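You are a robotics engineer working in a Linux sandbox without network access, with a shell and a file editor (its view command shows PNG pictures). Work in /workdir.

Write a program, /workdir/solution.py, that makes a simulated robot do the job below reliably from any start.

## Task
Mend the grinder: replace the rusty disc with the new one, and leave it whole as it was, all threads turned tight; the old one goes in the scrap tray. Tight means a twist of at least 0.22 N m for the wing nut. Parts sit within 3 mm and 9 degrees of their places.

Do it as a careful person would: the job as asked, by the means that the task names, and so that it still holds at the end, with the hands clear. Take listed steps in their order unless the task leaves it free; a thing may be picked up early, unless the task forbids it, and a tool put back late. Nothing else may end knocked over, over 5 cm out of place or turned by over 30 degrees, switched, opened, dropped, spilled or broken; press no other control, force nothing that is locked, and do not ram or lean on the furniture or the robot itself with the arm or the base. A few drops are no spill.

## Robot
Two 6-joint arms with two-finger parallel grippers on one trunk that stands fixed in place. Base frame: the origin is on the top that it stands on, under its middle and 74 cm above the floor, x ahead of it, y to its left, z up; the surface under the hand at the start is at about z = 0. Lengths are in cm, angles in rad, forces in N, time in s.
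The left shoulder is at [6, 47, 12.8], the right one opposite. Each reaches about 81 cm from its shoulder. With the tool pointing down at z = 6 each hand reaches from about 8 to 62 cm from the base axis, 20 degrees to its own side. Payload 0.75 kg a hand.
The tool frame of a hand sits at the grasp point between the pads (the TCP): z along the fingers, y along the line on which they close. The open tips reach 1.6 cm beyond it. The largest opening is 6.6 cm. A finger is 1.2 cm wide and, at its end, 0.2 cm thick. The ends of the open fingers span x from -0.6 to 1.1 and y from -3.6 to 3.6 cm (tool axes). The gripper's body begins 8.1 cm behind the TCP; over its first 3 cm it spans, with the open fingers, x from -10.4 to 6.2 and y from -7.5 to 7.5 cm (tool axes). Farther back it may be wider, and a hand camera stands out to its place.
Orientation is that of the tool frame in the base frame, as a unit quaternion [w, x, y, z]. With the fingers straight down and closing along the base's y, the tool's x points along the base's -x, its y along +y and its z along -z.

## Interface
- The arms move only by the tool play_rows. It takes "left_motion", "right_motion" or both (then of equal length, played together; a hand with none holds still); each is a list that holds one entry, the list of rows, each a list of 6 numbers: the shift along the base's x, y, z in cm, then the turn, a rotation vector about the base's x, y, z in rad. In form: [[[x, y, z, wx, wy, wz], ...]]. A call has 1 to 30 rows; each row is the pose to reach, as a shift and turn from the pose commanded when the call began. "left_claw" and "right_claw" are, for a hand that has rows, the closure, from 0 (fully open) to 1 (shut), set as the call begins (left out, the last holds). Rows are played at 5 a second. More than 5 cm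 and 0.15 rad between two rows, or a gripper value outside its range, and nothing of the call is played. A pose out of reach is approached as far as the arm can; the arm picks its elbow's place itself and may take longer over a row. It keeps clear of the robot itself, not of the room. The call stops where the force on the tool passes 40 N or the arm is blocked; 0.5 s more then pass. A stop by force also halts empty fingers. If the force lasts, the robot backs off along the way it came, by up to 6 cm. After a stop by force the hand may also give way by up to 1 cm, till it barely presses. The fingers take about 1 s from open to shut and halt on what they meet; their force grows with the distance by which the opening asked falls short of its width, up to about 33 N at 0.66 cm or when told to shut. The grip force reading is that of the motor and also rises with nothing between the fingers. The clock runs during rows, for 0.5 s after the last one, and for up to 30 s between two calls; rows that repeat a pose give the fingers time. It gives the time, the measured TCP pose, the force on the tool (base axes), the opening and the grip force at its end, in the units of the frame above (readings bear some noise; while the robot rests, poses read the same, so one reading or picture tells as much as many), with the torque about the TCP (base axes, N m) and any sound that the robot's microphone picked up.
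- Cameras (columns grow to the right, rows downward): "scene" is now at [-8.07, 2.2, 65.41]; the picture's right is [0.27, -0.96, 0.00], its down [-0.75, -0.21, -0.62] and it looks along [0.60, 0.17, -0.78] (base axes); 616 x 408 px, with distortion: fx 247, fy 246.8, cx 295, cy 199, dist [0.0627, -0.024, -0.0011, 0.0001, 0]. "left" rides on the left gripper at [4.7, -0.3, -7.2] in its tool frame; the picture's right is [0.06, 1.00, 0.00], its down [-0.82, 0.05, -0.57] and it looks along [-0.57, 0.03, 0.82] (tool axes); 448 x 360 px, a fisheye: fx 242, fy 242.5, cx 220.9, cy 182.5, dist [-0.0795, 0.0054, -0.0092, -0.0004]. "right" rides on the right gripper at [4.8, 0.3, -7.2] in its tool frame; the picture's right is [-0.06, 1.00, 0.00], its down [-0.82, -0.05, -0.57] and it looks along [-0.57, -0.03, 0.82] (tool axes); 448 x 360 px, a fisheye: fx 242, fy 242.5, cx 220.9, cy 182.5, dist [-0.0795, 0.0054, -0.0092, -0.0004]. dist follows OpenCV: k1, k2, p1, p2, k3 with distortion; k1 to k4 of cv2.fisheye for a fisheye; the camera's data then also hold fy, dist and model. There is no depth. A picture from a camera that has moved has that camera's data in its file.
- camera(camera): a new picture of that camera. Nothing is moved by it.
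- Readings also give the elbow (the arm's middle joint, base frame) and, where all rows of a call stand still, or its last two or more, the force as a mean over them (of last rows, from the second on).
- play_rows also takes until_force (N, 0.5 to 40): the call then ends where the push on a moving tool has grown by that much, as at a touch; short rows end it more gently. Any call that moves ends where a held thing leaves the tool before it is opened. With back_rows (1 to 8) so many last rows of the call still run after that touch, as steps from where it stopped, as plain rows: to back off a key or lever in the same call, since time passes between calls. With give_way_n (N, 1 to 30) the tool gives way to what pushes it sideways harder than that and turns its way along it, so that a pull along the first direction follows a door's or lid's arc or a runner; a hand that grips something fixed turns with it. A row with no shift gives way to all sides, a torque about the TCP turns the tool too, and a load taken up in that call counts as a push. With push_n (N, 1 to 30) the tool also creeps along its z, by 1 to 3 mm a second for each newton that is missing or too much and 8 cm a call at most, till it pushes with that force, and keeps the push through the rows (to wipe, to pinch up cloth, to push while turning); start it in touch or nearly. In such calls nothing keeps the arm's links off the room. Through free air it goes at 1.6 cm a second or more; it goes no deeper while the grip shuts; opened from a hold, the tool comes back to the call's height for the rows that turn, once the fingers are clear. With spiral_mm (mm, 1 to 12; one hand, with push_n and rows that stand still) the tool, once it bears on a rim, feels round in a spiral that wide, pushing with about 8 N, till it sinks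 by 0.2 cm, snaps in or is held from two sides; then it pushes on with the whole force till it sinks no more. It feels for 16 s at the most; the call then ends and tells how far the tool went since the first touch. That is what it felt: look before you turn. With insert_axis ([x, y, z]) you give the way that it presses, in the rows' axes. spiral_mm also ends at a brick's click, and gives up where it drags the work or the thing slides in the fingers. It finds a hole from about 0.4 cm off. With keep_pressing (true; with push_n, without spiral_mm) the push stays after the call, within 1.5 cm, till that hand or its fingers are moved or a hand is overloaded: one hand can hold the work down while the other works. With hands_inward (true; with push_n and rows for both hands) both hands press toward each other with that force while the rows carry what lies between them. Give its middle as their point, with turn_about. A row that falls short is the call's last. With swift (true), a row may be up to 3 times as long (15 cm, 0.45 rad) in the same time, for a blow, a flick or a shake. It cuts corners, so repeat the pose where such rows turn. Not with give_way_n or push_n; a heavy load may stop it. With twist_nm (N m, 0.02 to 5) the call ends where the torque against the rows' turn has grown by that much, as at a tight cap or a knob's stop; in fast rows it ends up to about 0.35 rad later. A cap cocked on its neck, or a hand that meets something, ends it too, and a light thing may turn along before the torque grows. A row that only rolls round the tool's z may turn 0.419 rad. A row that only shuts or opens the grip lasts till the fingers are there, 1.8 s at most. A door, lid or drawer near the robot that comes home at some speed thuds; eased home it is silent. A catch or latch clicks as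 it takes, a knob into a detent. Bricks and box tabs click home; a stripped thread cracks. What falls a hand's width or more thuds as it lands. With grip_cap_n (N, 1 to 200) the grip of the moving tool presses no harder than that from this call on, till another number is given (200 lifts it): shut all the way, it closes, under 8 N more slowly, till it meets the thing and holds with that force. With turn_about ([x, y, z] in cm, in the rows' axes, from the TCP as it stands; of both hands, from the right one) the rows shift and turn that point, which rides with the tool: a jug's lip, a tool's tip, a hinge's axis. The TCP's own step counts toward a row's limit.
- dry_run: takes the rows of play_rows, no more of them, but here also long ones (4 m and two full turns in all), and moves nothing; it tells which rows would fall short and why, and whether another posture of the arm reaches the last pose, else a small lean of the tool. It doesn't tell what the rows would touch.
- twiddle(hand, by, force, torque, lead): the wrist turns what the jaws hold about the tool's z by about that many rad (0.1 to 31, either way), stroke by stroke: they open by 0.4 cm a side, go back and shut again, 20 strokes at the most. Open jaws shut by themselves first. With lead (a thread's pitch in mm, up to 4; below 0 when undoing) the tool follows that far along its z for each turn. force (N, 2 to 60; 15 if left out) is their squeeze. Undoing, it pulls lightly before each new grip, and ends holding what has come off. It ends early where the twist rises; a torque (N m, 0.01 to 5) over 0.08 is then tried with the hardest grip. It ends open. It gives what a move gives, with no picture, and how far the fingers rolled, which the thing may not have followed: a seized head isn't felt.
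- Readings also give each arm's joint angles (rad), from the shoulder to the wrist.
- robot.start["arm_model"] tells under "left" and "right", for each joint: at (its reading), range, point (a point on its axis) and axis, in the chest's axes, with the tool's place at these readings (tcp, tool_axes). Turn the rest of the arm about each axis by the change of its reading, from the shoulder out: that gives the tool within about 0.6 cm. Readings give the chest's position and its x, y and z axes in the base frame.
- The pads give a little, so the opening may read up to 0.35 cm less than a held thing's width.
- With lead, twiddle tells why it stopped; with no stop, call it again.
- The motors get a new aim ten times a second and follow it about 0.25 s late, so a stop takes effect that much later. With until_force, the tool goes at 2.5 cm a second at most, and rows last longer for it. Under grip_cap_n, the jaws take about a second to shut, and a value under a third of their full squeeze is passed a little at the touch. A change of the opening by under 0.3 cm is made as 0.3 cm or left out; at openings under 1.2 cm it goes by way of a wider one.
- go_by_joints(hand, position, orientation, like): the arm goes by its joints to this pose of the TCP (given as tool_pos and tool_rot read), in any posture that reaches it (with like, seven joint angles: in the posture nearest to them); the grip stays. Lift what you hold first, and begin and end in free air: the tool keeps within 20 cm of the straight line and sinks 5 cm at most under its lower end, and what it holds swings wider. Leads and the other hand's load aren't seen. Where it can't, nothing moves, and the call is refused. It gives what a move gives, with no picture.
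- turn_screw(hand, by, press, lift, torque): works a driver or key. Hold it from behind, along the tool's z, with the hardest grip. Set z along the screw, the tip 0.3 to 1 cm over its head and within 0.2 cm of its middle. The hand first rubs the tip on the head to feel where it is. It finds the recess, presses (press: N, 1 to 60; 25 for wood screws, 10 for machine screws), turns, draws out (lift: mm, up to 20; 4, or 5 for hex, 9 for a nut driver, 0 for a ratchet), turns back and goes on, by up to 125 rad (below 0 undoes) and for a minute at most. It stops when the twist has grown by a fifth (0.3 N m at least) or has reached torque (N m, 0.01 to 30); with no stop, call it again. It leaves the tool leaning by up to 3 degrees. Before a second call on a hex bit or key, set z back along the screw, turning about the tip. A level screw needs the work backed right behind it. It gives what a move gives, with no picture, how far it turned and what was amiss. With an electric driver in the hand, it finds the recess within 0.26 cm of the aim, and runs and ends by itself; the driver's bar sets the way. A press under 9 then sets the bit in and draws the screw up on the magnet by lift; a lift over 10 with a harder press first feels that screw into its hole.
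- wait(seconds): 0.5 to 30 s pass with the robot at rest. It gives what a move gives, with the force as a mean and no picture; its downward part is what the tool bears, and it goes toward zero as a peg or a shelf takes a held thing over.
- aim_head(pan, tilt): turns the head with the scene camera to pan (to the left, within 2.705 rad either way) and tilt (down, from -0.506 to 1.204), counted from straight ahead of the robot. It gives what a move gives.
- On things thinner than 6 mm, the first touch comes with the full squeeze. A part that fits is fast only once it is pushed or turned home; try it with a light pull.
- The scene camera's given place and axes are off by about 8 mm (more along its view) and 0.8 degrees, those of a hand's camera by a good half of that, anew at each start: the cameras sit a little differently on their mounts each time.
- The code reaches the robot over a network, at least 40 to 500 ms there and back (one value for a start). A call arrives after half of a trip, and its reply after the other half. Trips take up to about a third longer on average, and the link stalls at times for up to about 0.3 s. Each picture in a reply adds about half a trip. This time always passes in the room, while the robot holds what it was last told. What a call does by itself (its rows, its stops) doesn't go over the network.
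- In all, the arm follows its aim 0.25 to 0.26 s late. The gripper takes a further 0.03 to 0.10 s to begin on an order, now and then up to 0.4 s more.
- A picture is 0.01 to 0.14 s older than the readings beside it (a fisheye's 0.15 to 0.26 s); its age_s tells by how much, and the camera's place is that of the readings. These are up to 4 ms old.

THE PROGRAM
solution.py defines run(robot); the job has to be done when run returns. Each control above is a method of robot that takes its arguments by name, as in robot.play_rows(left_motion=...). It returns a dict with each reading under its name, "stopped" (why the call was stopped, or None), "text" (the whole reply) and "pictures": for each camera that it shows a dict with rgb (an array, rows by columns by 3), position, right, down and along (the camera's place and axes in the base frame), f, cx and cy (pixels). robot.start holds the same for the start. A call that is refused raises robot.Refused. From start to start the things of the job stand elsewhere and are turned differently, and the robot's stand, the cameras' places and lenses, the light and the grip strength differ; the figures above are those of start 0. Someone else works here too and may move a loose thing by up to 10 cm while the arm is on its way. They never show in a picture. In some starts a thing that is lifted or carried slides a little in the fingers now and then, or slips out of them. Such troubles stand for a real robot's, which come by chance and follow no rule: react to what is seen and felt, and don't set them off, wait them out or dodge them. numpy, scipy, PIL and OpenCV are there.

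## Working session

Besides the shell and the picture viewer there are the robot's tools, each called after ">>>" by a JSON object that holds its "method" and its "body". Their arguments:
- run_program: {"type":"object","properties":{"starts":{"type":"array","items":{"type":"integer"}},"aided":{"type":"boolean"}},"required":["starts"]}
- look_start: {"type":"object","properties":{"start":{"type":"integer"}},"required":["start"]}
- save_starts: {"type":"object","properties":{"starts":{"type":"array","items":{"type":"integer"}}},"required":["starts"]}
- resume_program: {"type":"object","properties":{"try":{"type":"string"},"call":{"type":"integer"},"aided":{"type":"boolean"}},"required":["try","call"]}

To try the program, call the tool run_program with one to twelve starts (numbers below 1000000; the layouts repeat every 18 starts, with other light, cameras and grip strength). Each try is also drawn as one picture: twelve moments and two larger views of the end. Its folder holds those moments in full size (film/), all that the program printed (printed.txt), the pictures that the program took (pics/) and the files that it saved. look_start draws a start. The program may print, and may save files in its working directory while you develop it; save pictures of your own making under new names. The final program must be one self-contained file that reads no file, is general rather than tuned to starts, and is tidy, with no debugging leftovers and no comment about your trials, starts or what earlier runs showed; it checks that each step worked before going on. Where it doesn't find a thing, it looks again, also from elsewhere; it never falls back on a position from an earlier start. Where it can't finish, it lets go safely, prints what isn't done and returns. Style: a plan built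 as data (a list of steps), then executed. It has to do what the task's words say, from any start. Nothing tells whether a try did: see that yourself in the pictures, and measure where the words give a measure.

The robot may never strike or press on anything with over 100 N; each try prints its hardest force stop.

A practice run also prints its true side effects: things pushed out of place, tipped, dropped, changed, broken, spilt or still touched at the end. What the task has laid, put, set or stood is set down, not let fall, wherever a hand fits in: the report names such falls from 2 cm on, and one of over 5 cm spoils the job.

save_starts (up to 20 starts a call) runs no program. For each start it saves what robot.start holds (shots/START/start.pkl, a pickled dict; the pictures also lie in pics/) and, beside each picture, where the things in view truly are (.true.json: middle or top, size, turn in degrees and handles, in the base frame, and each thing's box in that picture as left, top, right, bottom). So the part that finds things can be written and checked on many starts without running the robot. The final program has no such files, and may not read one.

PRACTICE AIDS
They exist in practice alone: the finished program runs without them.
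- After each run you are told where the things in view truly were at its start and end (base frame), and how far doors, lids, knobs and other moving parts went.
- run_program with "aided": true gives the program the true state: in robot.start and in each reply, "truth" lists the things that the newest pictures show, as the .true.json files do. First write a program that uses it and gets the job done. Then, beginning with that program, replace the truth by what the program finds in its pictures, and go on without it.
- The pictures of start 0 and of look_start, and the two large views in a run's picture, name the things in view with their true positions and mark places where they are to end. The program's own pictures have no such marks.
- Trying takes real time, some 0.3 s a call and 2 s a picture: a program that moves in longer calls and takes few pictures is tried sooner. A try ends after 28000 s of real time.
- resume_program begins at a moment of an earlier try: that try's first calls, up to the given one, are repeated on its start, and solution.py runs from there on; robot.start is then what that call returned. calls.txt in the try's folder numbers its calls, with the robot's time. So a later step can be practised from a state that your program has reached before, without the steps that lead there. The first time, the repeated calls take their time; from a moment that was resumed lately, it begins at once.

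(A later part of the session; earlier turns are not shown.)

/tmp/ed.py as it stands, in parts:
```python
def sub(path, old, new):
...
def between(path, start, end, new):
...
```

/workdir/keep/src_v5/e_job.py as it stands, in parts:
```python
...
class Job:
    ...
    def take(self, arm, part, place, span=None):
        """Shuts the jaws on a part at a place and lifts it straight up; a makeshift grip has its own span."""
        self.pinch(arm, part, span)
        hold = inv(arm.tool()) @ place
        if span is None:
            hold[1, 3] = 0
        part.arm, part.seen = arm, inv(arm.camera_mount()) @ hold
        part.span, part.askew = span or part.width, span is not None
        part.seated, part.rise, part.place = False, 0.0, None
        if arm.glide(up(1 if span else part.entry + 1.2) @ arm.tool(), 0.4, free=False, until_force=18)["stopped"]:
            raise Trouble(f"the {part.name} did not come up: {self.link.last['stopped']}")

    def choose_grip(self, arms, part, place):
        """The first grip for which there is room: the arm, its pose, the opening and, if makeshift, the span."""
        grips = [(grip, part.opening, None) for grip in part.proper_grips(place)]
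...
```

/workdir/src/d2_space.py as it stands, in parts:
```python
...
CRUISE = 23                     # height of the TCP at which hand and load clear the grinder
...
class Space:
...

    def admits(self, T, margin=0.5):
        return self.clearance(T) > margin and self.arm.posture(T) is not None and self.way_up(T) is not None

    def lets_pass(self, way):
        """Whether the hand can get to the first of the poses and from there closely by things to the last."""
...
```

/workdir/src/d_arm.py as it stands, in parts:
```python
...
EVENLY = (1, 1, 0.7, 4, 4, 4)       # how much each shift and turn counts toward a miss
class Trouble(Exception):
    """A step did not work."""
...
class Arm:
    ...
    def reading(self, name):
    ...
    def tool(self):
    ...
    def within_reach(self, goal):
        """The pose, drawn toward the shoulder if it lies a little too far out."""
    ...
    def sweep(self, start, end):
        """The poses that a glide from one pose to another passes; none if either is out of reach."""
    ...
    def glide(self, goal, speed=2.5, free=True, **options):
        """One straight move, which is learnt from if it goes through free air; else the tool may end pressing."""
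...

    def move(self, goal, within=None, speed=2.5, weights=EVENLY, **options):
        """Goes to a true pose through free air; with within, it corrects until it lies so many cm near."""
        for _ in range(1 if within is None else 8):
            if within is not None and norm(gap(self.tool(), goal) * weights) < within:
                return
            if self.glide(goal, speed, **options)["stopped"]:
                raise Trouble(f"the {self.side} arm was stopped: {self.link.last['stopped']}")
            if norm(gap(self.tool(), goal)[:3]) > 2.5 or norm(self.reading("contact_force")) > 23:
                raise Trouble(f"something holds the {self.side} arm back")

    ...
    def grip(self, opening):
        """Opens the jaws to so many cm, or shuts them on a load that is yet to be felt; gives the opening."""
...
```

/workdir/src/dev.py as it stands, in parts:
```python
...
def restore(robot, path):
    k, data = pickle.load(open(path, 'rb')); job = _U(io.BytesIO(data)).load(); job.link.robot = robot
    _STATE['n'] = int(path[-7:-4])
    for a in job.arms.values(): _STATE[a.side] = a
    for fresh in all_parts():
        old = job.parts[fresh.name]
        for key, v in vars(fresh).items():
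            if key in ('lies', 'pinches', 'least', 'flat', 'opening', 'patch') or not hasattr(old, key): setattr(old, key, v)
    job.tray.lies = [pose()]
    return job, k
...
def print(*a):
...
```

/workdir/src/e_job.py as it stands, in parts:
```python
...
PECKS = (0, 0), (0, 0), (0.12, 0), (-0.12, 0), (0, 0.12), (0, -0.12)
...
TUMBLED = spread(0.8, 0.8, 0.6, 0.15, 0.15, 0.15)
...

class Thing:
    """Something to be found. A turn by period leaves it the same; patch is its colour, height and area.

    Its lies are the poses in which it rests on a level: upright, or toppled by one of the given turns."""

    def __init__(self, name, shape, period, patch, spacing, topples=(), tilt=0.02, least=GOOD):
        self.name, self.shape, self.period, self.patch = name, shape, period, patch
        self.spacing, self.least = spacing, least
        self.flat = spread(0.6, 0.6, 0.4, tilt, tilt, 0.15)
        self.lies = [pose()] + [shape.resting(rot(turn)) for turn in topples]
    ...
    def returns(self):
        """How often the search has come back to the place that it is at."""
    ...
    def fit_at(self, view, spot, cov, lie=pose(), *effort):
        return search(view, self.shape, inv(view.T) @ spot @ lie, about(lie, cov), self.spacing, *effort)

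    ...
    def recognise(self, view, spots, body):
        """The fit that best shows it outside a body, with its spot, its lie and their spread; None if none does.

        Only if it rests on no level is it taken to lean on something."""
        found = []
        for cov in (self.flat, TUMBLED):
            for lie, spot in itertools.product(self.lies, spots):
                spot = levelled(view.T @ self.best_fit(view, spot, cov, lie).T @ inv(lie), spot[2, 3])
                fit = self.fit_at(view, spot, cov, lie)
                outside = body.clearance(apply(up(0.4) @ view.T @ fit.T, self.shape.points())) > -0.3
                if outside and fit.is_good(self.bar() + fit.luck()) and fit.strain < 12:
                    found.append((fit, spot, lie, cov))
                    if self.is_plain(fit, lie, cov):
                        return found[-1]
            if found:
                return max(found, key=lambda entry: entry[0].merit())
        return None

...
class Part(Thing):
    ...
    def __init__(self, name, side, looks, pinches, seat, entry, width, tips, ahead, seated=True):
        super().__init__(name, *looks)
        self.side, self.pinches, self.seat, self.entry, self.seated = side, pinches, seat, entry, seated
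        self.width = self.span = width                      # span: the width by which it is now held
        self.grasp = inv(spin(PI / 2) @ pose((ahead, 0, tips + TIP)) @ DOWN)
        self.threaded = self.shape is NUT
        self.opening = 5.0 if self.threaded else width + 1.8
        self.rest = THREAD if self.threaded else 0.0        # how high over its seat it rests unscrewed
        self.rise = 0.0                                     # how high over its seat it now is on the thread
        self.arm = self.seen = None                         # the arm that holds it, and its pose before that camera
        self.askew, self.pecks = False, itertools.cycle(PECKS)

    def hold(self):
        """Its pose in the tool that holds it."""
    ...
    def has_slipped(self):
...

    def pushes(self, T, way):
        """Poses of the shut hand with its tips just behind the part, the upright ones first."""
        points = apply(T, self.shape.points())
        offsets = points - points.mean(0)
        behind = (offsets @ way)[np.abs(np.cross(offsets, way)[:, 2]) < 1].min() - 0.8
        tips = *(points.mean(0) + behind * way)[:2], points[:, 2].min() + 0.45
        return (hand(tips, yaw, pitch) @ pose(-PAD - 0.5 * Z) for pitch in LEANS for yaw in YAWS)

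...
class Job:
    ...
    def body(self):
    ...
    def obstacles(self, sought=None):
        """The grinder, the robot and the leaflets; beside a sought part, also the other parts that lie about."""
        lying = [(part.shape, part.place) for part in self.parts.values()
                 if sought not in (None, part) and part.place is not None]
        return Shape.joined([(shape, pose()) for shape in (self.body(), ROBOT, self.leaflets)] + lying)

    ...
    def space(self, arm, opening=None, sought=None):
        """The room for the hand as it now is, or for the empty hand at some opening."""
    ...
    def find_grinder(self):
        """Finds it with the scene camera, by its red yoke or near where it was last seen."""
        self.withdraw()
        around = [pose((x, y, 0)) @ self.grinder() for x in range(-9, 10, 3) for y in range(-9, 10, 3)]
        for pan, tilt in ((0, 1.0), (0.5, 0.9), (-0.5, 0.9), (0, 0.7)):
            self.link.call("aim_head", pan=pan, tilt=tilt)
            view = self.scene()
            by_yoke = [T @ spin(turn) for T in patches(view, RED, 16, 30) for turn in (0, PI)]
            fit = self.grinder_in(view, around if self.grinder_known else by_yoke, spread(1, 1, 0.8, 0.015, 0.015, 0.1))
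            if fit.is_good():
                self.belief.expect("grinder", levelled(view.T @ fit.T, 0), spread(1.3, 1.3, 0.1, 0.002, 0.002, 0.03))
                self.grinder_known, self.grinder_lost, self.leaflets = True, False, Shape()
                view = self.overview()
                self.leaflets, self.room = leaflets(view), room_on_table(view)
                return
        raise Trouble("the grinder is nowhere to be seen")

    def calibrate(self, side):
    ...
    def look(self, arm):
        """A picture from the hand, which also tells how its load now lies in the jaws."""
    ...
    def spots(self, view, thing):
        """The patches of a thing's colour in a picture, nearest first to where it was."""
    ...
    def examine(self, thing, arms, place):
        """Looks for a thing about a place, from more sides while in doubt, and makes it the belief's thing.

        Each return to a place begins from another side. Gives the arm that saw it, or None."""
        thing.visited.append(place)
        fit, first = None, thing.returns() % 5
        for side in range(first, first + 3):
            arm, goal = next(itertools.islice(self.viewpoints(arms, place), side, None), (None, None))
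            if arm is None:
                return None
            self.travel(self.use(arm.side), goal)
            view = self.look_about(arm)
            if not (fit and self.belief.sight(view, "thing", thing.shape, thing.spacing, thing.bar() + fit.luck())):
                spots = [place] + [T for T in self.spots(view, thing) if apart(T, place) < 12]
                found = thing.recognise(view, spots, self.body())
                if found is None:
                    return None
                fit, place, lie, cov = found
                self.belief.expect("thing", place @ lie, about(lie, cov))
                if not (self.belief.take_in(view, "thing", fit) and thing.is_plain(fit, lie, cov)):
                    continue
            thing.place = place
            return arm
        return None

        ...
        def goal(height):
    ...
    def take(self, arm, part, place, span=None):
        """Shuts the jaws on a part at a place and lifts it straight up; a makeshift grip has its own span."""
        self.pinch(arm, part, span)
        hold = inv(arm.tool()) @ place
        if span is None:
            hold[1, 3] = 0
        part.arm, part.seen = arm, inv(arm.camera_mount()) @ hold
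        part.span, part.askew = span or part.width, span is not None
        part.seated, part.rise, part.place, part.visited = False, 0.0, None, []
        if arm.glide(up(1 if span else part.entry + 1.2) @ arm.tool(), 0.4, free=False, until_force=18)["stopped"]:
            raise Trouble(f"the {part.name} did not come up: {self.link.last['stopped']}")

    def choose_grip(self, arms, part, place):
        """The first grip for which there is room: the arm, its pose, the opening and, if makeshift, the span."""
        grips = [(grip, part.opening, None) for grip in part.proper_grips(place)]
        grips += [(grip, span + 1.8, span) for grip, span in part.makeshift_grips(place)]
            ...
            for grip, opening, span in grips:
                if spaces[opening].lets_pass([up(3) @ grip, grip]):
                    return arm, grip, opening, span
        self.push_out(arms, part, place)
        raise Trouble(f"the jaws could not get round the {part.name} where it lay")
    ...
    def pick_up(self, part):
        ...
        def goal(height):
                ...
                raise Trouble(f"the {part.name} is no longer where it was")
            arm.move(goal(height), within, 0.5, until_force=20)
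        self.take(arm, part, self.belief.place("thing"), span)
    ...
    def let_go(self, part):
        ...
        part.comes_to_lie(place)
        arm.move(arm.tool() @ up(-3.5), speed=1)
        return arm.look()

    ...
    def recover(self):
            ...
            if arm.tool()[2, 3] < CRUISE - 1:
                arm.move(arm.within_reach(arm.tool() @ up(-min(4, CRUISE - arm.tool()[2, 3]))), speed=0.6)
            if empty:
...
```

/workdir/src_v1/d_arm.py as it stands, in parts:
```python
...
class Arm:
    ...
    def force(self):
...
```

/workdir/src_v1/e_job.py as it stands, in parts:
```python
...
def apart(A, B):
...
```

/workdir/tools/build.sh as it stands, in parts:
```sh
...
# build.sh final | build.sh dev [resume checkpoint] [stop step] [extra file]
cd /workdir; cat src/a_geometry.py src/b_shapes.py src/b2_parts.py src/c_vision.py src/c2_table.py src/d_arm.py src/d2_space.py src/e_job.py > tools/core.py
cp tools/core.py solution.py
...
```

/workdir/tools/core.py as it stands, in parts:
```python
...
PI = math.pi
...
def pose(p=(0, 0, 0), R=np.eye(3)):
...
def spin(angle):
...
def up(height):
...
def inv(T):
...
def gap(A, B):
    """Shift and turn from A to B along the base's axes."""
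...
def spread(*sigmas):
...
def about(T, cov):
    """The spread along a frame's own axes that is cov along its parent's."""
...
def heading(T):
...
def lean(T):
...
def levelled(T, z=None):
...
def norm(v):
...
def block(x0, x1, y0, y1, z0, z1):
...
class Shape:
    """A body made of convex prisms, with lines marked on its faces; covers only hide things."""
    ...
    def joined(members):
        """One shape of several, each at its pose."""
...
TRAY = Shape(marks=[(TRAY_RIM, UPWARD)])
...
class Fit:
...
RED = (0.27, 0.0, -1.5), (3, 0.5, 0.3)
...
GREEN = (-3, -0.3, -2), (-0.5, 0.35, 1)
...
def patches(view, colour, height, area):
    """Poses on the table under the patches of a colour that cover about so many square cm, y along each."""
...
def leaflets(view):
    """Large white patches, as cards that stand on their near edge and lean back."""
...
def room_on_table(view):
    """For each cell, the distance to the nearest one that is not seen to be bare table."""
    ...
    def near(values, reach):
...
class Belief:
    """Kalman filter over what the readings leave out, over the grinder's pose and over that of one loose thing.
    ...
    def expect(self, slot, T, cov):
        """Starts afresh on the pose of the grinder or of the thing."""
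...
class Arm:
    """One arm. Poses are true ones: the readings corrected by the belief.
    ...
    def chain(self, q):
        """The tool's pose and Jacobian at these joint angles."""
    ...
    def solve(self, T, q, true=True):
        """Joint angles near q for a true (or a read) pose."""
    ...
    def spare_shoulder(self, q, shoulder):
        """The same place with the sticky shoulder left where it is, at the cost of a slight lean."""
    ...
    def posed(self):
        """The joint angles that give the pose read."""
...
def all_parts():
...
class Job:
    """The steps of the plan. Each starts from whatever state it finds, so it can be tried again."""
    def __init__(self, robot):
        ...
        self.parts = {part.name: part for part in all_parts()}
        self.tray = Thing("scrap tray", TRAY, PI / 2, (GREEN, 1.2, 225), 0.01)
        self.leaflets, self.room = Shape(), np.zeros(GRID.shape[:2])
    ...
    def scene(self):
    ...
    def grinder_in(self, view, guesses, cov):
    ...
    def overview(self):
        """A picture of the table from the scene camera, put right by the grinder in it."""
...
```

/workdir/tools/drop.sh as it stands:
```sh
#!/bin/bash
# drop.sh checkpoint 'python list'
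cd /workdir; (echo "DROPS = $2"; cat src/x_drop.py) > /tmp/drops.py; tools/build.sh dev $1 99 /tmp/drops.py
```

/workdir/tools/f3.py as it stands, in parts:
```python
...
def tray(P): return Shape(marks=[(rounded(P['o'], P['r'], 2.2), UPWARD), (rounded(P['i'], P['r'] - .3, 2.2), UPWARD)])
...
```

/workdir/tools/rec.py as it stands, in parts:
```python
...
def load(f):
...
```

```bash
cd /workdir && cat tools/ed.py && python3 - <<'E'
import sys; sys.path.insert(0,'tools')
from ed import *
J='src/e_job.py'
# bug 1
sub(J,'''class Thing:
''','''def spread_in(lie, cov):
    """The spread of a thing's pose along its own axes; on its side, it may also have rolled a little."""
    return about(lie, cov) + spread(0, 0, 0, 0, 0, 0.15 * math.sin(lean(lie)))


class Thing:
''')
sub(J,"inv(view.T) @ spot @ lie, about(lie, cov), self.spacing","inv(view.T) @ spot @ lie, spread_in(lie, cov), self.spacing")
sub(J,'place @ lie, about(lie, cov))','place @ lie, spread_in(lie, cov))')
sub(J,'''        Only if it rests on no level is it taken to lean on something."""
        found = []
        for cov in (self.flat, TUMBLED):''','''        It is taken to lean on something only if it rests on no level, or if that view of it has led nowhere."""
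        found = []
        for cov in (self.flat, TUMBLED)[self.returns() % 3 // 2:]:''')
# bug 2
sub('src/d2_space.py','''    def admits(self''','''    def way_back(self, distance):
        """The pose so far back along the fingers or, if something stands there, more nearly straight up."""
        now = self.arm.tool()

        def room(end):
            return min(0.6, min(map(self.clearance, self.arm.sweep(now, end)[1:]), default=-9))
        ends = (up(distance - back) @ now @ up(-back) for back in (distance, distance / 2, 0))
        return max(map(self.arm.within_reach, ends), key=room)

    def admits(self''')
sub(J,"arm.move(arm.tool() @ up(-3.5), speed=1)\n        return arm.look()","arm.move(self.space(arm).way_back(3.5), speed=1)\n        return arm.look()")
sub(J,"arm.move(arm.within_reach(arm.tool() @ up(-min(4, CRUISE - arm.tool()[2, 3]))), speed=0.6)","arm.move(self.space(arm).way_back(min(4, CRUISE - arm.tool()[2, 3])), speed=0.6)")
# bug 3
sub('src/b2_parts.py',"ROBOT = ","TRAY_WALLS = Shape.joined([(Shape([block(6.9, 7.5, -7.5, 7.5, 0, 2.2)]), spin(k * PI / 2)) for k in range(4)])\nROBOT = ")
sub(J,'''        """The grinder, the robot and the leaflets; beside a sought part, also the other parts that lie about."""
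        lying = [(part.shape, part.place) for part in self.parts.values()
                 if sought not in (None, part) and part.place is not None]
''','''        """The grinder, the robot and the leaflets; beside a sought part, also the tray and the other parts."""
        others = [(part.shape, part.place) for part in self.parts.values() if part is not sought]
        lying = [(shape, T) for shape, T in others + [(TRAY_WALLS, self.tray.place)] if sought and T is not None]
''')
sub(J,'''                self.leaflets, self.room = leaflets(view), room_on_table(view)
''','''                self.leaflets, self.room = leaflets(view), room_on_table(view)
                found = self.tray.recognise(view, self.spots(view, self.tray), self.body())
                self.tray.place = found[1] if found else self.tray.place
''')
sub(J,'''        self.askew, self.pecks = False, itertools.cycle(PECKS)
''','''        self.askew, self.pecks = False, itertools.cycle(PECKS)
        self.tried = []                                     # the grips tried since it was last held
''')
sub(J,'''    def pushes(self''','''    def is_spent(self, grip):
        """Whether the jaws have twice failed to take it along the line of this grip."""
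        return sum(apart(grip, T) < 2.5 and abs(grip[:3, 1] @ T[:3, 1]) > 0.95 for T in self.tried) >= 2

    def pushes(self''')
sub(J,'''                if spaces[opening].lets_pass([up(3) @ grip, grip]):
                    return arm, grip, opening, span
''','''                if not part.is_spent(grip) and spaces[opening].lets_pass([up(3) @ grip, grip]):
                    part.tried.append(grip)
                    return arm, grip, opening, span
        part.tried = []
''')
sub(J,'''        part.seated, part.rise, part.place, part.visited = False, 0.0, None, []
        if arm.glide(up(1 if span else part.entry + 1.2) @ arm.tool(), 0.4, free=False, until_force=18)["stopped"]:
            raise Trouble(f"the {part.name} did not come up: {self.link.last['stopped']}")
''','''        part.seated, part.rise, part.place = False, 0.0, None
        lift = arm.glide(up(1 if span else part.entry + 1.2) @ arm.tool(), 0.4, free=False, until_force=18)
        if lift["stopped"] or part.has_slipped():
            raise Trouble(f"the {part.name} did not come up with the jaws")
        part.visited, part.tried = [], []
''')
sub(J,"arm.move(goal(height), within, 0.5, until_force=20)","arm.move(goal(height), within, 0.5, bearing=11, until_force=20)")
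A='src/d_arm.py'
sub(A,'''    def move(self, goal, within=None, speed=2.5, weights=EVENLY, **options):
        """Goes to a true pose through free air; with within, it corrects until it lies so many cm near."""''','''    def move(self, goal, within=None, speed=2.5, weights=EVENLY, bearing=23, **options):
        """Goes to a true pose through free air; with within, it corrects until it lies so many cm near.

        It gives up when it is held back, or bears on something with so many newtons."""''')
sub(A,'''            if norm(gap(self.tool(), goal)[:3]) > 2.5 or norm(self.reading("contact_force")) > 23:''','''            force = self.reading("contact_force")
            if norm(gap(self.tool(), goal)[:3]) > 2.5 or norm(force) > 23 or force[2] > bearing:''')
E
tools/build.sh final; python3 tools/lint.py | grep -v "^shadow"; cat tools/rec.py | head -50; ls shots | head -30; ls shots/0 shots/0/* | head -20
```

```text
def sub(path, old, new):
    s=open(path).read(); assert s.count(old)==1,(path,old,s.count(old)); open(path,'w').write(s.replace(old,new))
def between(path, start, end, new):
    s=open(path).read(); assert s.count(start)==1,(start,s.count(start)); i=s.index(start); j=s.index(end,i+len(start)); open(path,'w').write(s[:i]+new+s[j:])
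unused top ['run']
unused def run
1761 lines
import sys, json, time
sys.path.insert(0,'/workdir/tools')
from core import *
from PIL import Image
def load(f):
    d=json.load(open(f[:-4]+'.json')); d['rgb']=np.array(Image.open(f).convert('RGB')); return View(d)
def ground(view,uv,z):
    G=np.pad(GRID,((0,0),(0,0),(0,1)))+[0,0,z]
    p=view.project(apply(inv(view.T),G)); i=np.unravel_index(np.linalg.norm(p-uv,axis=2).argmin(),p.shape[:2])
    return pose((*GRID[i],0))
def draw(view,shape,T,uv,s=6,r=40):
    u,v=map(int,uv); im=cv2.resize(np.pad(view.rgb,((r,r),(r,r),(0,0)))[v:v+2*r,u:u+2*r],None,fx=s,fy=s,interpolation=cv2.INTER_CUBIC)
    im=np.clip(im*1.5,0,255).astype(np.uint8)
    if T is not None:
        _,p,_=view.outline(shape,T,0.005)
        for q in p: cv2.circle(im,tuple(np.round((q-[u-r,v-r]+0.5)*s).astype(int)),1,(0,255,0),-1)
    return im
if __name__=='__main__':
    nut=all_parts()[4]
    rows=[]
    for n,uv in ((226,(256,129)),(235,(222,120)),(242,(222,115)),(268,(228,113))):
        view=load(f'runs/041_start56/pics/{n}_left.png')
        spot=ground(view,uv,0.6)
        print(n,spot[:2,3],[np.round(T[:2,3],1) for T in patches(view,*nut.patch)])
        row=[draw(view,NUT,None,uv,4)]
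        for cov in (nut.flat,TUMBLED):
            for k,lie in enumerate(nut.lies):
                t=time.time()
                s=levelled(view.T@nut.best_fit(view,spot,cov,lie).T@inv(lie),0)
                fit=nut.fit_at(view,s,cov,lie)
                print('  ',cov is nut.flat,k,f'score {fit.score:.2f} count {fit.count} need {nut.least+fit.luck():.2f} strain {fit.strain:.1f} t {time.time()-t:.1f}')
                if k in(1,2): row.append(draw(view,NUT,fit.T,uv,4))
        rows.append(np.hstack(row))
    Image.fromarray(np.vstack(rows)).save('view/rec.png')
0
1
10
11
12
13
14
15
16
17
2
3
4
5
6
7
8
9
shots/0/start.pkl

shots/0:
pics
start.pkl

shots/0/pics:
000_left.json
000_left.png
000_left.true.json
000_right.json
000_right.png
000_right.true.json
000_scene.json
000_scene.png
000_scene.true.json
```

```bash
cd /workdir && ls runs/041_start49/pics | head -4; python3 - <<'E'
import sys, json, glob, time
sys.path.insert(0,'tools')
from rec import *
for d in sorted(glob.glob('runs/041_start*')+glob.glob('runs/037_start*')):
    s=int(d.split('start')[1])
    f=sorted(glob.glob(d+'/pics/*scene.png'))
    f=[x for x in f if x.split('/')[-1].startswith('005')]
    if not f: print(d,'none'); continue
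    view=load(f[0])
    tr=json.load(open(f'shots/{s%18}/pics/000_scene.true.json')); tr=tr['things'] if isinstance(tr,dict) else tr
    tray=[x for x in tr if 'tray' in x['name']]
    job=Job.__new__(Job); job.parts={p.name:p for p in all_parts()}; job.belief=Belief(); job.leaflets=Shape()
    job.tray=Thing("scrap tray", TRAY, PI / 2, (GREEN, 1.2, 225), 0.01)
    by=[T @ spin(turn) for T in patches(view, RED, 16, 30) for turn in (0, PI)]
    fit=job.grinder_in(view,by,spread(1, 1, 0.8, 0.015, 0.015, 0.1))
    G=levelled(view.T@fit.T,0); G=pose((22.8,1,0))@spin(heading(G))
    job.belief.expect('grinder',G,np.eye(6)); job.scene=lambda: view
    v=job.overview(); t=time.time()
    sp=job.spots(v,job.tray); found=job.tray.recognise(v,sp,job.body())
    print(s,[(x['centre'],x['yaw']) for x in tray],[T[:2,3].round(1) for T in sp], found and (found[1][:2,3].round(1), round(np.degrees(heading(found[1]))), round(found[0].score,2), found[0].count, found[3] is TUMBLED), round(time.time()-t,1))
E
```

```text
000_left.json
000_left.png
000_right.json
000_right.png
37 [([33.5, 27.0, 1.1], -77.0)] [array([33.5, 27.2])] (array([33.3, 26.9]), -167, np.float64(0.85), 65, False) 0.5
38 [([36.0, 30.2, 1.1], -55.0)] [array([36. , 30.3])] (array([36. , 30.2]), 125, np.float64(0.85), 61, False) 0.5
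39 [([26.4, 34.2, 1.1], -123.0)] [array([26.2, 34.4])] (array([26.1, 34.4]), 57, np.float64(0.82), 64, False) 0.6
40 [([24.5, 24.3, 1.1], -104.0)] [array([24.6, 24.4])] (array([24.4, 24.4]), 166, np.float64(0.86), 69, False) 0.5
41 [([27.9, 32.6, 1.1], -95.0)] [array([28. , 33.1])] (array([27.7, 32.8]), -5, np.float64(0.92), 64, False) 0.5
42 [([25.9, 25.3, 1.1], -101.0)] [array([25.6, 25.5])] (array([25.5, 25.4]), 80, np.float64(0.9), 69, False) 0.5
43 [([25.5, 23.8, 1.1], -78.0)] [array([25.3, 24. ])] (array([25.1, 23.6]), -168, np.float64(0.87), 70, False) 0.5
44 [([26.4, 29.6, 1.1], -69.0)] [array([26.6, 29.7])] (array([26.5, 29.3]), -160, np.float64(0.89), 68, False) 0.5
45 [([27.2, 32.2, 1.1], -82.0)] [array([27.6, 32.7])] (array([27.3, 32.4]), -172, np.float64(0.92), 65, False) 0.5
46 [([25.3, 29.1, 1.1], -120.0)] [array([25.6, 29.4])] (array([25.3, 29.3]), -30, np.float64(0.88), 68, False) 0.5
47 [([25.0, 25.6, 1.1], -97.0)] [array([25.3, 25.8])] (array([25.2, 25.7]), 173, np.float64(0.91), 70, False) 0.5
48 [([27.3, 31.2, 1.1], -106.0)] [array([27.5, 31.7])] (array([27.2, 31.5]), -15, np.float64(0.89), 66, False) 0.5
49 [([25.6, 31.2, 1.1], -104.0)] [array([25.4, 31.5])] (array([25.2, 31.4]), -13, np.float64(0.9), 66, False) 0.5
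50 [([28.5, 34.0, 1.1], -114.0)] [array([28.6, 34.1])] (array([28.2, 34. ]), -24, np.float64(0.86), 64, False) 0.5
51 [([26.7, 28.7, 1.1], -83.0)] [array([26.7, 28.9])] (array([26.6, 28.8]), 97, np.float64(0.85), 67, False) 0.5
52 [([26.4, 20.0, 1.1], -93.0)] [array([26.4, 20.3])] (array([26.2, 20.1]), 177, np.float64(0.86), 70, False) 0.5
53 [([29.4, 31.6, 1.1], -108.0)] [array([29.8, 31.7])] (array([29.6, 31.6]), -19, np.float64(0.86), 64, False) 0.5
54 [([28.2, 25.4, 1.1], -57.0)] [array([28.4, 25.5])] (array([28.4, 25.5]), 123, np.float64(0.8), 67, False) 0.5
55 [([33.5, 27.0, 1.1], -77.0)] [array([33.5, 27.3])] (array([33.3, 26.9]), -167, np.float64(0.86), 63, False) 0.5
56 [([36.0, 30.2, 1.1], -55.0)] [array([35.7, 30.2])] (array([36. , 30.3]), -145, np.float64(0.85), 60, True) 0.7
57 [([26.4, 34.2, 1.1], -123.0)] [array([26.8, 34.3])] (array([26.8, 34.3]), 57, np.float64(0.85), 64, False) 0.5
58 [([24.5, 24.3, 1.1], -104.0)] [array([24.4, 24.6])] (array([24.2, 24.5]), -13, np.float64(0.89), 69, False) 0.5
59 [([27.9, 32.6, 1.1], -95.0)] [array([28.4, 32.8])] (array([28.2, 32.6]), -6, np.float64(0.91), 64, False) 0.5
60 [([25.9, 25.3, 1.1], -101.0)] [array([26.1, 25.5])] (array([25.9, 25.3]), 169, np.float64(0.88), 68, False) 0.5
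```

```bash
cd /workdir && sed -i 's/^    job.tray.lies = \[pose()\]$/    job.tray.lies = [pose()]; job.tray.visited = getattr(job.tray, "visited", [])\n    if job.tray.place is None and "042_start56" in path: job.tray.place = pose((36, 30.3, 0)) @ spin(-2.53)/' src/dev.py && tools/drop.sh 042_start56/cp_182.pkl '[("right nut",(18,-17,5),0,0,1.0),("left nut",(28.8,19,5),-1.57,0,1.0),("left nut",(14,18,12),0,.5,.5),("left nut",(22,18,5),0,0,-1.0),("left nut",(31.5,20.5,4),0.6,0,0),("right nut",(25,-14,14),0,0.3,0.3)]' && tail -c 300 solution.py
```

```text
name, first, '->', ok, tr(part), round(job.link.last['time_s'] - t0)); log('RESULT', ok, tr(part))
            checkpoint(job, done)
    finally:
        log('cpu', _time.process_time() - t); pickle.dump(_EV, open('events.pkl', 'wb'))
Job.fetch_part = lambda self, name: self.fetch(self.parts[name])
```

>>> {"method": "resume_program", "body": {"try": "042_start56", "call": 182, "aided": true}}

```text
start 56: the program ran to its end; ended at 2126 s after 528 calls; force stops 0; side effects: none; picture: runs/045_start56/film.png
truly, at the start (base frame, cm): new disc middle [28.3, -20.7, 1.9], turned 169.0 degrees; brass collar middle [22.8, 1.0, 14.7], turned -90.0 degrees; red yoke middle [22.8, 1.0, 16.8], turned -90.0 degrees; wing nut middle [22.8, 7.2, 17.3], turned -90.0 degrees; wing nut middle [22.8, -5.2, 17.3], turned -90.0 degrees; rusty disc middle [22.8, 1.0, 13.2], turned -90.0 degrees; mill scrap top [36.0, 30.2, 0.4], turned -55.0 degrees; masa grinder middle [20.0, 1.0, 8.6], turned -90.0 degrees; spares board middle [34.8, -21.2, 0.5], turned -104.0 degrees; scrap tray middle [36.0, 30.2, 1.1], turned -55.0 degrees; masa grinder leaflet middle [59.6, 41.3, 13.3], turned -90.0 degrees
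truly, at the end (base frame, cm): new disc middle [28.4, -20.7, 1.9], turned 168.0 degrees; brass collar middle [22.8, 1.0, 14.7], turned -90.0 degrees; red yoke middle [22.8, 1.0, 16.8], turned -90.0 degrees; wing nut middle [26.9, 16.3, 1.0], turned 180.0 degrees; wing nut middle [16.0, -17.1, 1.0], turned -157.0 degrees; rusty disc middle [22.8, 1.0, 13.2], turned -90.0 degrees; mill scrap top [36.0, 30.2, 0.4], turned -55.0 degrees; scrap tray middle [36.0, 30.2, 1.1], turned -55.0 degrees; spares board middle [34.8, -21.2, 0.5], turned -104.0 degrees; masa grinder middle [20.0, 1.0, 8.6], turned -90.0 degrees; masa grinder leaflet middle [59.6, 41.3, 13.3], turned -90.0 degrees; pink t-shirt middle [58.6, -37.6, 3.3], its own corners (two of the hem, then the upper outer ends) [[49.3, -39.8, 0.6], [57.9, -41.7, 0.2], [66.4, -44.7, 0.2], [54.7, -28.3, 0.1]], the middle of its top edge [67.5, -34.1, 1.5], 22% lying open
RESULT 231 right nut [([18.3, -15.0, 1.0], -1.0, 0)] -> True [([13.0, -16.3, 1.0], -1.0, 0)] 69
fetch_part left nut: the jaws could not get round the left nut where it lay
fetch_part left nut: the left nut does not lie as it was put
RESULT 372 left nut [([32.6, 18.9, 0.6], -97.0, 108)] -> True [([18.7, 17.1, 1.0], 0.0, 0)] 448
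RESULT 417 left nut [([7.3, 18.7, 1.0], 88.0, 0)] -> True [([27.6, 16.3, 1.0], -180.0, 0)] 66
fetch_part left nut: something holds the left arm back
RESULT 517 left nut [([21.7, 19.3, 0.6], 179.0, 114)] -> True [([19.7, 17.0, 1.0], 180.0, 0)] 277
RESULT 560 left nut [([31.2, 20.6, 1.0], -146.0, 0)] -> True [([26.9, 16.3, 1.0], 180.0, 0)] 55
fetch_part right nut: the jaws could not get round the right nut where it lay
fetch_part right nut: the right nut did not come up with the jaws
RESULT 710 right nut [([20.4, -8.7, 0.6], 124.0, 114)] -> True [([16.0, -17.1, 1.0], -157.0, 0)] 475
```

```bash
cd /workdir && L=runs/045_start56/log.txt; grep -n "!!!\|DROP\|RESULT" $L | cut -c1-200; n=$(grep -n "something holds" $L | head -1 | cut -d: -f1); sed -n "$((n-16)),$((n+6))p" $L | cut -c1-210; n=$(grep -n "did not come up" $L | head -1 | cut -d: -f1); sed -n "$((n-20)),$((n+8))p" $L | cut -c1-210
```

```text
1:>>> DROP right nut (18, -17, 5) 0 0 1.0
37:DROPPED [([18.3, -15.0, 1.0], -1.0, 0)]
89:RESULT True [([13.0, -16.3, 1.0], -1.0, 0)]
91:>>> DROP left nut (28.8, 19, 5) -1.57 0 1.0
125:DROPPED [([32.6, 18.9, 0.6], -97.0, 108)]
222:!!! fetch_part left nut: the jaws could not get round the left nut where it lay
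362:!!! fetch_part left nut: the left nut does not lie as it was put
483:RESULT True [([18.7, 17.1, 1.0], 0.0, 0)]
485:>>> DROP left nut (14, 18, 12) 0 0.5 0.5
518:DROPPED [([7.3, 18.7, 1.0], 88.0, 0)]
570:RESULT True [([27.6, 16.3, 1.0], -180.0, 0)]
572:>>> DROP left nut (22, 18, 5) 0 0 -1.0
609:DROPPED [([21.7, 19.3, 0.6], 179.0, 114)]
672:!!! fetch_part left nut: something holds the left arm back
795:RESULT True [([19.7, 17.0, 1.0], 180.0, 0)]
797:>>> DROP left nut (31.5, 20.5, 4) 0.6 0 0
830:DROPPED [([31.2, 20.6, 1.0], -146.0, 0)]
878:RESULT True [([26.9, 16.3, 1.0], 180.0, 0)]
880:>>> DROP right nut (25, -14, 14) 0 0.3 0.3
913:DROPPED [([20.4, -8.7, 0.6], 124.0, 114)]
1117:!!! fetch_part right nut: the jaws could not get round the right nut where it lay
1163:!!! fetch_part right nut: the right nut did not come up with the jaws
1270:RESULT True [([16.0, -17.1, 1.0], -157.0, 0)]
> travel  
#446 t1295 play l n21 [0.04 -0.02 0.03 0.06 0.01 -1.60]  -> [21.95 18.94 8.12] lean 0.2 hd -46 F [1.90 -1.40 -0.10] Tz 0.0 op 5.05 gf 0.0  
#447 camera left
   fit NUT score 0.72 n 223 strain 2.1 step [0.29 -0.07 0.13 0.52 -0.10 -2.27] sd [0.09 0.02 0.02 0.61 0.87 1.53] [21.92 18.23 0.90] lean 65.8 hd 90
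> choose_grip  left nut 
#448 t1297 play l n1 [0.00 0.00 0.00 0.00 0.00 0.00] {'grip_cap_n': 200, 'left_claw': 0.21} -> [21.92 18.96 8.14] lean 0.2 hd -46 F [0.89 -2.13 0.09] Tz -0.02 op 5.05 gf 0.0  
> travel  
#449 t1299 play l n5 [-0.17 0.35 -0.93 -0.09 0.14 -0.17]  -> [21.91 18.95 7.74] lean 9.4 hd -56 F [0.20 -0.60 2.50] Tz -0.03 op 5.05 gf 0.1  
#450 t1306 play l n30 [-0.69 0.78 -2.81 -0.72 -0.33 -0.55]  -> [21.94 19.86 4.78] lean 46.0 hd -91 F [1.40 -0.20 -0.10] Tz -0.07 op 5.05 gf 0.1  
#451 camera left
   fit NUT score 0.63 n 346 strain 1.7 step [-0.08 -0.10 0.03 -0.66 0.75 1.89] sd [0.03 0.01 0.02 0.44 0.61 0.76] [21.99 18.32 1.11] lean 65.0 hd 89
#452 t1310 play l n8 [0.00 0.10 -1.66 -0.00 0.01 -0.00] {'until_force': 20} -> [21.78 20.14 3.01] lean 45.4 hd -91 F [-0.10 0.30 -1.20] Tz 0.05 op 5.05 gf 0.1  
#453 t1314 play l n16 [4.71 0.07 6.33 0.16 -0.31 -0.46] {'until_force': 20} -> [26.07 20.21 8.97] lean 34.9 hd -119 F [1.00 -1.00 -4.20] Tz 0.11 op 5.05 gf 0.1  
#454 t1321 play l n30 [9.34 0.39 11.17 0.47 -0.68 -0.76] {'until_force': 20} -> [34.94 20.92 19.84] lean 18.0 hd -177 F [-1.00 2.30 -2.00] Tz 0.04 op 5.05 gf 0.1  
#455 t1329 play l n30 [9.00 1.07 12.26 0.59 -0.80 -0.53] {'until_force': 20} -> [44.47 21.85 31.33] lean 57.0 hd 156 F [0.80 -2.30 0.40] Tz 0.11 op 5.05 gf 0.0  
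#456 t1336 play l n30 [8.08 0.13 10.17 0.59 -0.74 -0.23] {'until_force': 20} -> [53.22 22.63 41.74] lean 81.5 hd -160 F [1.50 -2.40 0.30] Tz 0.0 op 5.05 gf 0.1  
!!! fetch_part left nut: something holds the left arm back
    truth [('wing nut', [21.7, 19.3, 0.6], 179.0, 114), ('wing nut', [13.0, -16.3, 1.0], -1.0, 0)]
> recover 
#457 t1338 play l n1 [0.00 0.00 0.00 0.00 0.00 0.00] {'grip_cap_n': 200, 'left_claw': 0.24} -> [53.22 22.64 41.74] lean 81.5 hd -160 F [1.92 -1.66 0.22] Tz 0.02 op 5.05 gf 0.0  
> pick_up left nut
> find left nut 
> examine left nut  
#644 t1960 play r n12 [0.00 0.33 -15.09 0.00 0.01 0.02]  -> [14.41 -7.67 7.82] lean 0.1 hd 138 F [0.10 0.50 -0.70] Tz 0.01 op 5.0 gf 0.0  
#645 camera right
   fit joined score 0.47 n 277 strain 11.9 step [0.00 0.04 0.13 0.88 0.01 -0.06] sd [0.02 0.02 0.04 0.17 0.16 0.12] [22.94 1.09 0.10] lean 1.0 hd -0
   fit NUT score 0.86 n 186 strain 0.7 step [0.02 0.03 -0.02 1.00 0.01 -3.66] sd [0.09 0.02 0.01 0.66 0.89 3.04] [15.39 -7.34 0.53] lean 89.6 hd -152
> choose_grip  right nut 
#646 t1962 play r n1 [0.00 0.00 0.00 0.00 0.00 0.00] {'grip_cap_n': 200, 'right_claw': 0.21} -> [14.35 -7.65 7.77] lean 0.2 hd 138 F [0.42 1.75 -0.35] Tz 0.03 op 5.3 gf 0.1  
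> travel  
#647 t1964 play r n5 [-0.26 -0.09 -0.14 0.04 -0.10 -0.28]  -> [14.17 -7.72 7.39] lean 5.6 hd 121 F [1.10 5.50 0.50] Tz -0.03 op 5.3 gf 0.2  
#648 t1971 play r n30 [-0.80 0.25 -2.68 0.82 -0.03 -1.49]  -> [13.82 -8.10 4.82] lean 35.5 hd 28 F [0.20 1.40 -1.80] Tz 0.0 op 5.3 gf 0.1  
#649 camera right
   fit joined score 0.53 n 797 strain 4.3 step [-0.18 -0.04 0.04 -0.18 0.37 0.37] sd [0.02 0.02 0.01 0.09 0.08 0.10] [22.74 0.98 -0.00] lean 0.2 hd 0
   fit NUT score 0.65 n 333 strain 4.9 step [-0.08 -0.04 -0.09 0.01 1.22 -2.65] sd [0.02 0.02 0.03 0.50 0.53 0.51] [15.42 -7.27 0.70] lean 89.1 hd -152
#650 t1975 play r n8 [-0.08 0.07 -1.73 -0.00 0.00 0.00] {'until_force': 20} -> [13.82 -8.09 3.05] lean 35.5 hd 28 F [0.10 -1.30 -0.50] Tz 0.12 op 5.3 gf 0.0  
#651 camera right
   fit joined score 0.54 n 686 strain 2.1 step [-0.06 -0.03 0.01 -0.03 0.13 -0.17] sd [0.02 0.02 0.01 0.09 0.08 0.09] [22.83 1.00 -0.01] lean 0.1 hd -0
   fit NUT score 0.59 n 357 strain 3.7 step [0.03 -0.02 -0.05 0.02 1.03 -0.49] sd [0.02 0.01 0.03 0.46 0.42 0.38] [15.41 -7.29 0.69] lean 88.9 hd -152
#652 t1979 play r n7 [-0.04 0.05 -1.22 0.00 0.00 0.00] {'until_force': 20} -> [13.86 -8.09 1.82] lean 35.7 hd 28 F [-0.20 -0.30 -1.10] Tz 0.06 op 5.3 gf 0.0  
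> take  right nut  
#653 t1981 play r n1 [0.00 0.00 0.00 0.00 0.00 0.00] {'grip_cap_n': 30, 'right_claw': 1.0} -> [13.86 -8.06 1.86] lean 35.8 hd 28 F [-0.19 0.72 0.30] Tz 0.01 op 3.38 gf 33.2  
#654 t1983 play r n7 [0.02 0.02 1.06 -0.00 -0.01 0.00] {'until_force': 18} -> [13.92 -7.99 2.81] lean 35.8 hd 28 F [0.00 0.70 -0.10] Tz -0.02 op 0.0 gf 25.2 stopped in row 3 (right hand): the held thing left th
!!! fetch_part right nut: the right nut did not come up with the jaws
    truth [('wing nut', [26.9, 16.3, 1.0], 180.0, 0), ('wing nut', [15.1, -7.1, 1.0], 107.0, 0)]
> recover 
#655 t1984 play r n1 [0.00 0.00 0.00 0.00 0.00 0.00] {'grip_cap_n': 30, 'right_claw': 1.0} -> [13.92 -7.99 2.80] lean 35.8 hd 28 F [0.18 0.50 0.24] Tz -0.03 op 0.0 gf 25.4  
#656 t1985 play r n1 [0.00 0.00 0.00 0.00 0.00 0.00] {'grip_cap_n': 200, 'right_claw': 0.77} -> [13.92 -8.00 2.80] lean 35.8 hd 28 F [-0.21 0.41 -0.21] Tz -0.01 op 1.5 gf 0.1  
#657 t1988 play r n11 [0.05 0.25 4.85 0.02 -0.00 -0.00]  -> [13.83 -7.69 7.32] lean 36.1 hd 28 F [-0.40 0.40 -0.40] Tz -0.05 op 1.5 gf 0.0  
#658 t1990 play r n1 [0.00 0.00 0.00 0.00 0.00 0.00] {'grip_cap_n': 200, 'right_claw': 0.24} -> [13.81 -7.71 7.30] lean 36.1 hd 28 F [0.19 -0.03 -0.84] Tz 0.11 op 5.0 gf 0.0  
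> pick_up right nut
> find right nut 
```

View /workdir/runs/045_start56/film.png

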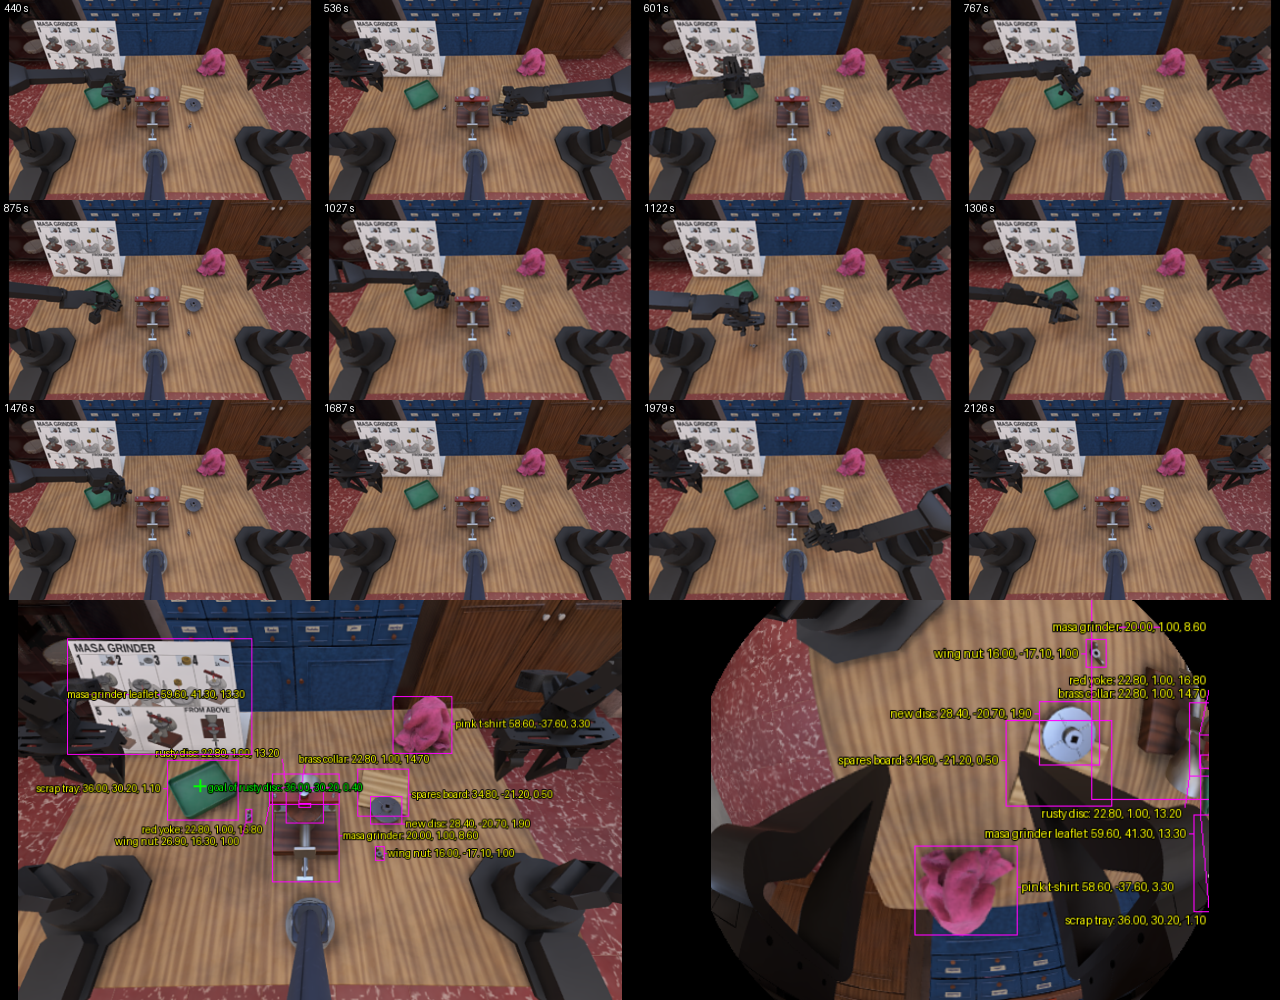

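```bash
cd /workdir && python3 - <<'E'
import pickle,numpy as np
np.set_printoptions(precision=3,suppress=True,linewidth=200)
ev=pickle.load(open('runs/045_start56/events.pkl','rb'))
for e in ev:
    if e['kind']=='play' and 449<=e['n']<=457:
        print(e['n'],'before',e['before'],'\n   p0',e['path'][0],'\n   p-1',e['path'][-1],'\n   posed',e['posed'],'\n   joints',e['joints'],e['load'])
s=pickle.load(open('shots/0/start.pkl','rb'))
print(np.array(s['arm_model']['left']['range']))
E
```

```text
449 before [ 1.072 -0.003  2.084 -0.045  1.05   0.247] 
   p0 [ 1.058  0.002  2.088 -0.02   1.047  0.198] 
   p-1 [ 0.966  0.009  2.11   0.151  1.029 -0.129] 
   posed [ 0.97   0.011  2.11   0.147  1.028 -0.123] 
   joints [ 0.97   0.01   2.11   0.147  1.028 -0.122] 0.0
450 before [ 0.966  0.009  2.11   0.151  1.029 -0.129] 
   p0 [ 0.941  0.01   2.118  0.199  1.024 -0.219] 
   p-1 [ 0.682 -0.095  2.621  1.449  0.602 -2.226] 
   posed [ 0.687 -0.082  2.626  1.46   0.6   -2.239] 
   joints [ 0.688 -0.084  2.625  1.459  0.599 -2.234] 0.0
452 before [ 0.684 -0.091  2.622  1.461  0.6   -2.238] 
   p0 [ 0.681 -0.064  2.63   1.491  0.603 -2.278] 
   p-1 [ 0.678 -0.02   2.636  1.575  0.603 -2.382] 
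   posed [ 0.679 -0.015  2.639  1.546  0.602 -2.353] 
   joints [ 0.681 -0.016  2.639  1.546  0.6   -2.351] 0.0
453 before [ 0.678 -0.026  2.632  1.551  0.602 -2.356] 
   p0 [ 0.673 -0.036  2.619  1.51   0.606 -2.335] 
   p-1 [ 0.633 -0.12   2.312  0.748  0.8   -2.073] 
   posed [ 0.632 -0.102  2.326  0.749  0.796 -2.071] 
   joints [ 0.632 -0.101  2.327  0.75   0.798 -2.072] 0.0
454 before [ 0.633 -0.12   2.312  0.748  0.8   -2.073] 
   p0 [ 0.634 -0.122  2.291  0.712  0.815 -2.071] 
   p-1 [ 0.772 -0.092  1.797 -0.089  1.105 -2.314] 
   posed [ 0.765 -0.088  1.818 -0.078  1.105 -2.317] 
   joints [ 0.764 -0.087  1.817 -0.077  1.105 -2.318] 0.0
455 before [ 0.772 -0.092  1.797 -0.089  1.105 -2.314] 
   p0 [ 0.778 -0.092  1.787 -0.115  1.108 -2.327] 
   p-1 [ 0.863 -0.122  1.719 -0.926  0.917 -2.661] 
   posed [ 0.863 -0.098  1.716 -0.905  0.927 -2.668] 
   joints [ 0.864 -0.098  1.716 -0.908  0.927 -2.665] 0.0
456 before [ 0.863 -0.122  1.719 -0.926  0.917 -2.661] 
   p0 [ 0.861 -0.095  1.722 -0.958  0.903 -2.665] 
   p-1 [ 0.678 -0.033  1.731 -2.119  0.59  -2.382] 
   posed [ 0.679 -0.013  1.734 -2.106  0.589 -2.386] 
   joints [ 0.679 -0.014  1.733 -2.105  0.586 -2.388] 0.0
457 before [ 0.678 -0.03   1.724 -2.108  0.589 -2.39 ] 
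   p0 [ 0.678 -0.03   1.724 -2.108  0.589 -2.39 ] 
   p-1 [ 0.678 -0.03   1.724 -2.108  0.589 -2.39 ] 
   posed [ 0.679 -0.013  1.734 -2.106  0.588 -2.386] 
   joints [ 0.679 -0.014  1.733 -2.105  0.586 -2.388] 0.0
[[-3.054  3.054]
 [-1.815  1.222]
 [ 0.     0.   ]
 [ 0.035  3.107]
 [-3.054  3.054]
 [-1.833  2.199]
 [-3.054  3.054]]
```

```bash
cd /workdir && python3 - <<'E'
import sys; sys.path.insert(0,'tools')
from ed import *
between('src/d_arm.py','    def spare_shoulder(','    def posed(','''    def spare_shoulder(self, q, shoulder):
        """The same place with the sticky shoulder left where it is, if that costs no more than a slight lean."""
        J = self.chain(q)[1][:3]
        change = np.r_[0, 1, -np.linalg.solve(J[:, 2:5], J[:, 1]), 0] * (shoulder - q[1])
        return q + change if np.abs(change).max() < 0.03 else q

''')
E
tools/build.sh final; python3 - <<'E'
import sys,pickle; sys.path.insert(0,'/workdir/tools')
from core import *
class L: pass
l=L(); l.last=pickle.load(open('/workdir/shots/0/start.pkl','rb'))
arms={s:Arm(l,Belief(),s) for s in('left','right')}
for r in ('037_start37','037_start44','045_start56'):
    ev=pickle.load(open(f'/workdir/runs/{r}/events.pkl','rb')); v=[]
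    for e in ev:
        if e['kind']=='play':
            J=arms[e['side']].chain(e['posed'])[1][:3]
            v.append(np.abs(np.linalg.solve(J[:,2:5],J[:,1])).max()*0.005)
    print(r,np.percentile(v,[5,50,90,99,100]).round(4))
E
```

```text
037_start37 [0.0076 0.0094 0.0098 0.0125 0.0128]
037_start44 [0.0073 0.0093 0.0095 0.0113 0.0211]
045_start56 [0.0071 0.0107 0.0501 1.8376 2.9516]
```

```bash
cd /workdir && tools/drop.sh 042_start56/cp_182.pkl '[("left nut",(22,18,5),0,0,-1.0),("right nut",(21,-10,23),-0.6,0.1,0.2),("left nut",(24,11,23),0.5,0.2,-0.2),("right nut",(16,-12,16),0.3,-0.3,0.4),("left nut",(20,14,18),-0.4,0.4,0.1),("right nut",(23,-5.9,21),0.9,0.2,0.1),("left nut",(22,8.3,22),1.2,-0.2,0.2),("red yoke",(22,12,23),0.2,0.1,0.15),("brass collar",(22,-6,23),1.2,0.1,0.1),("brass collar",(20,-12,20),0.6,0.3,0.2),("rusty disc",(24,14,23),-0.6,0.1,0.1)]'
```

```text
(no output)
```

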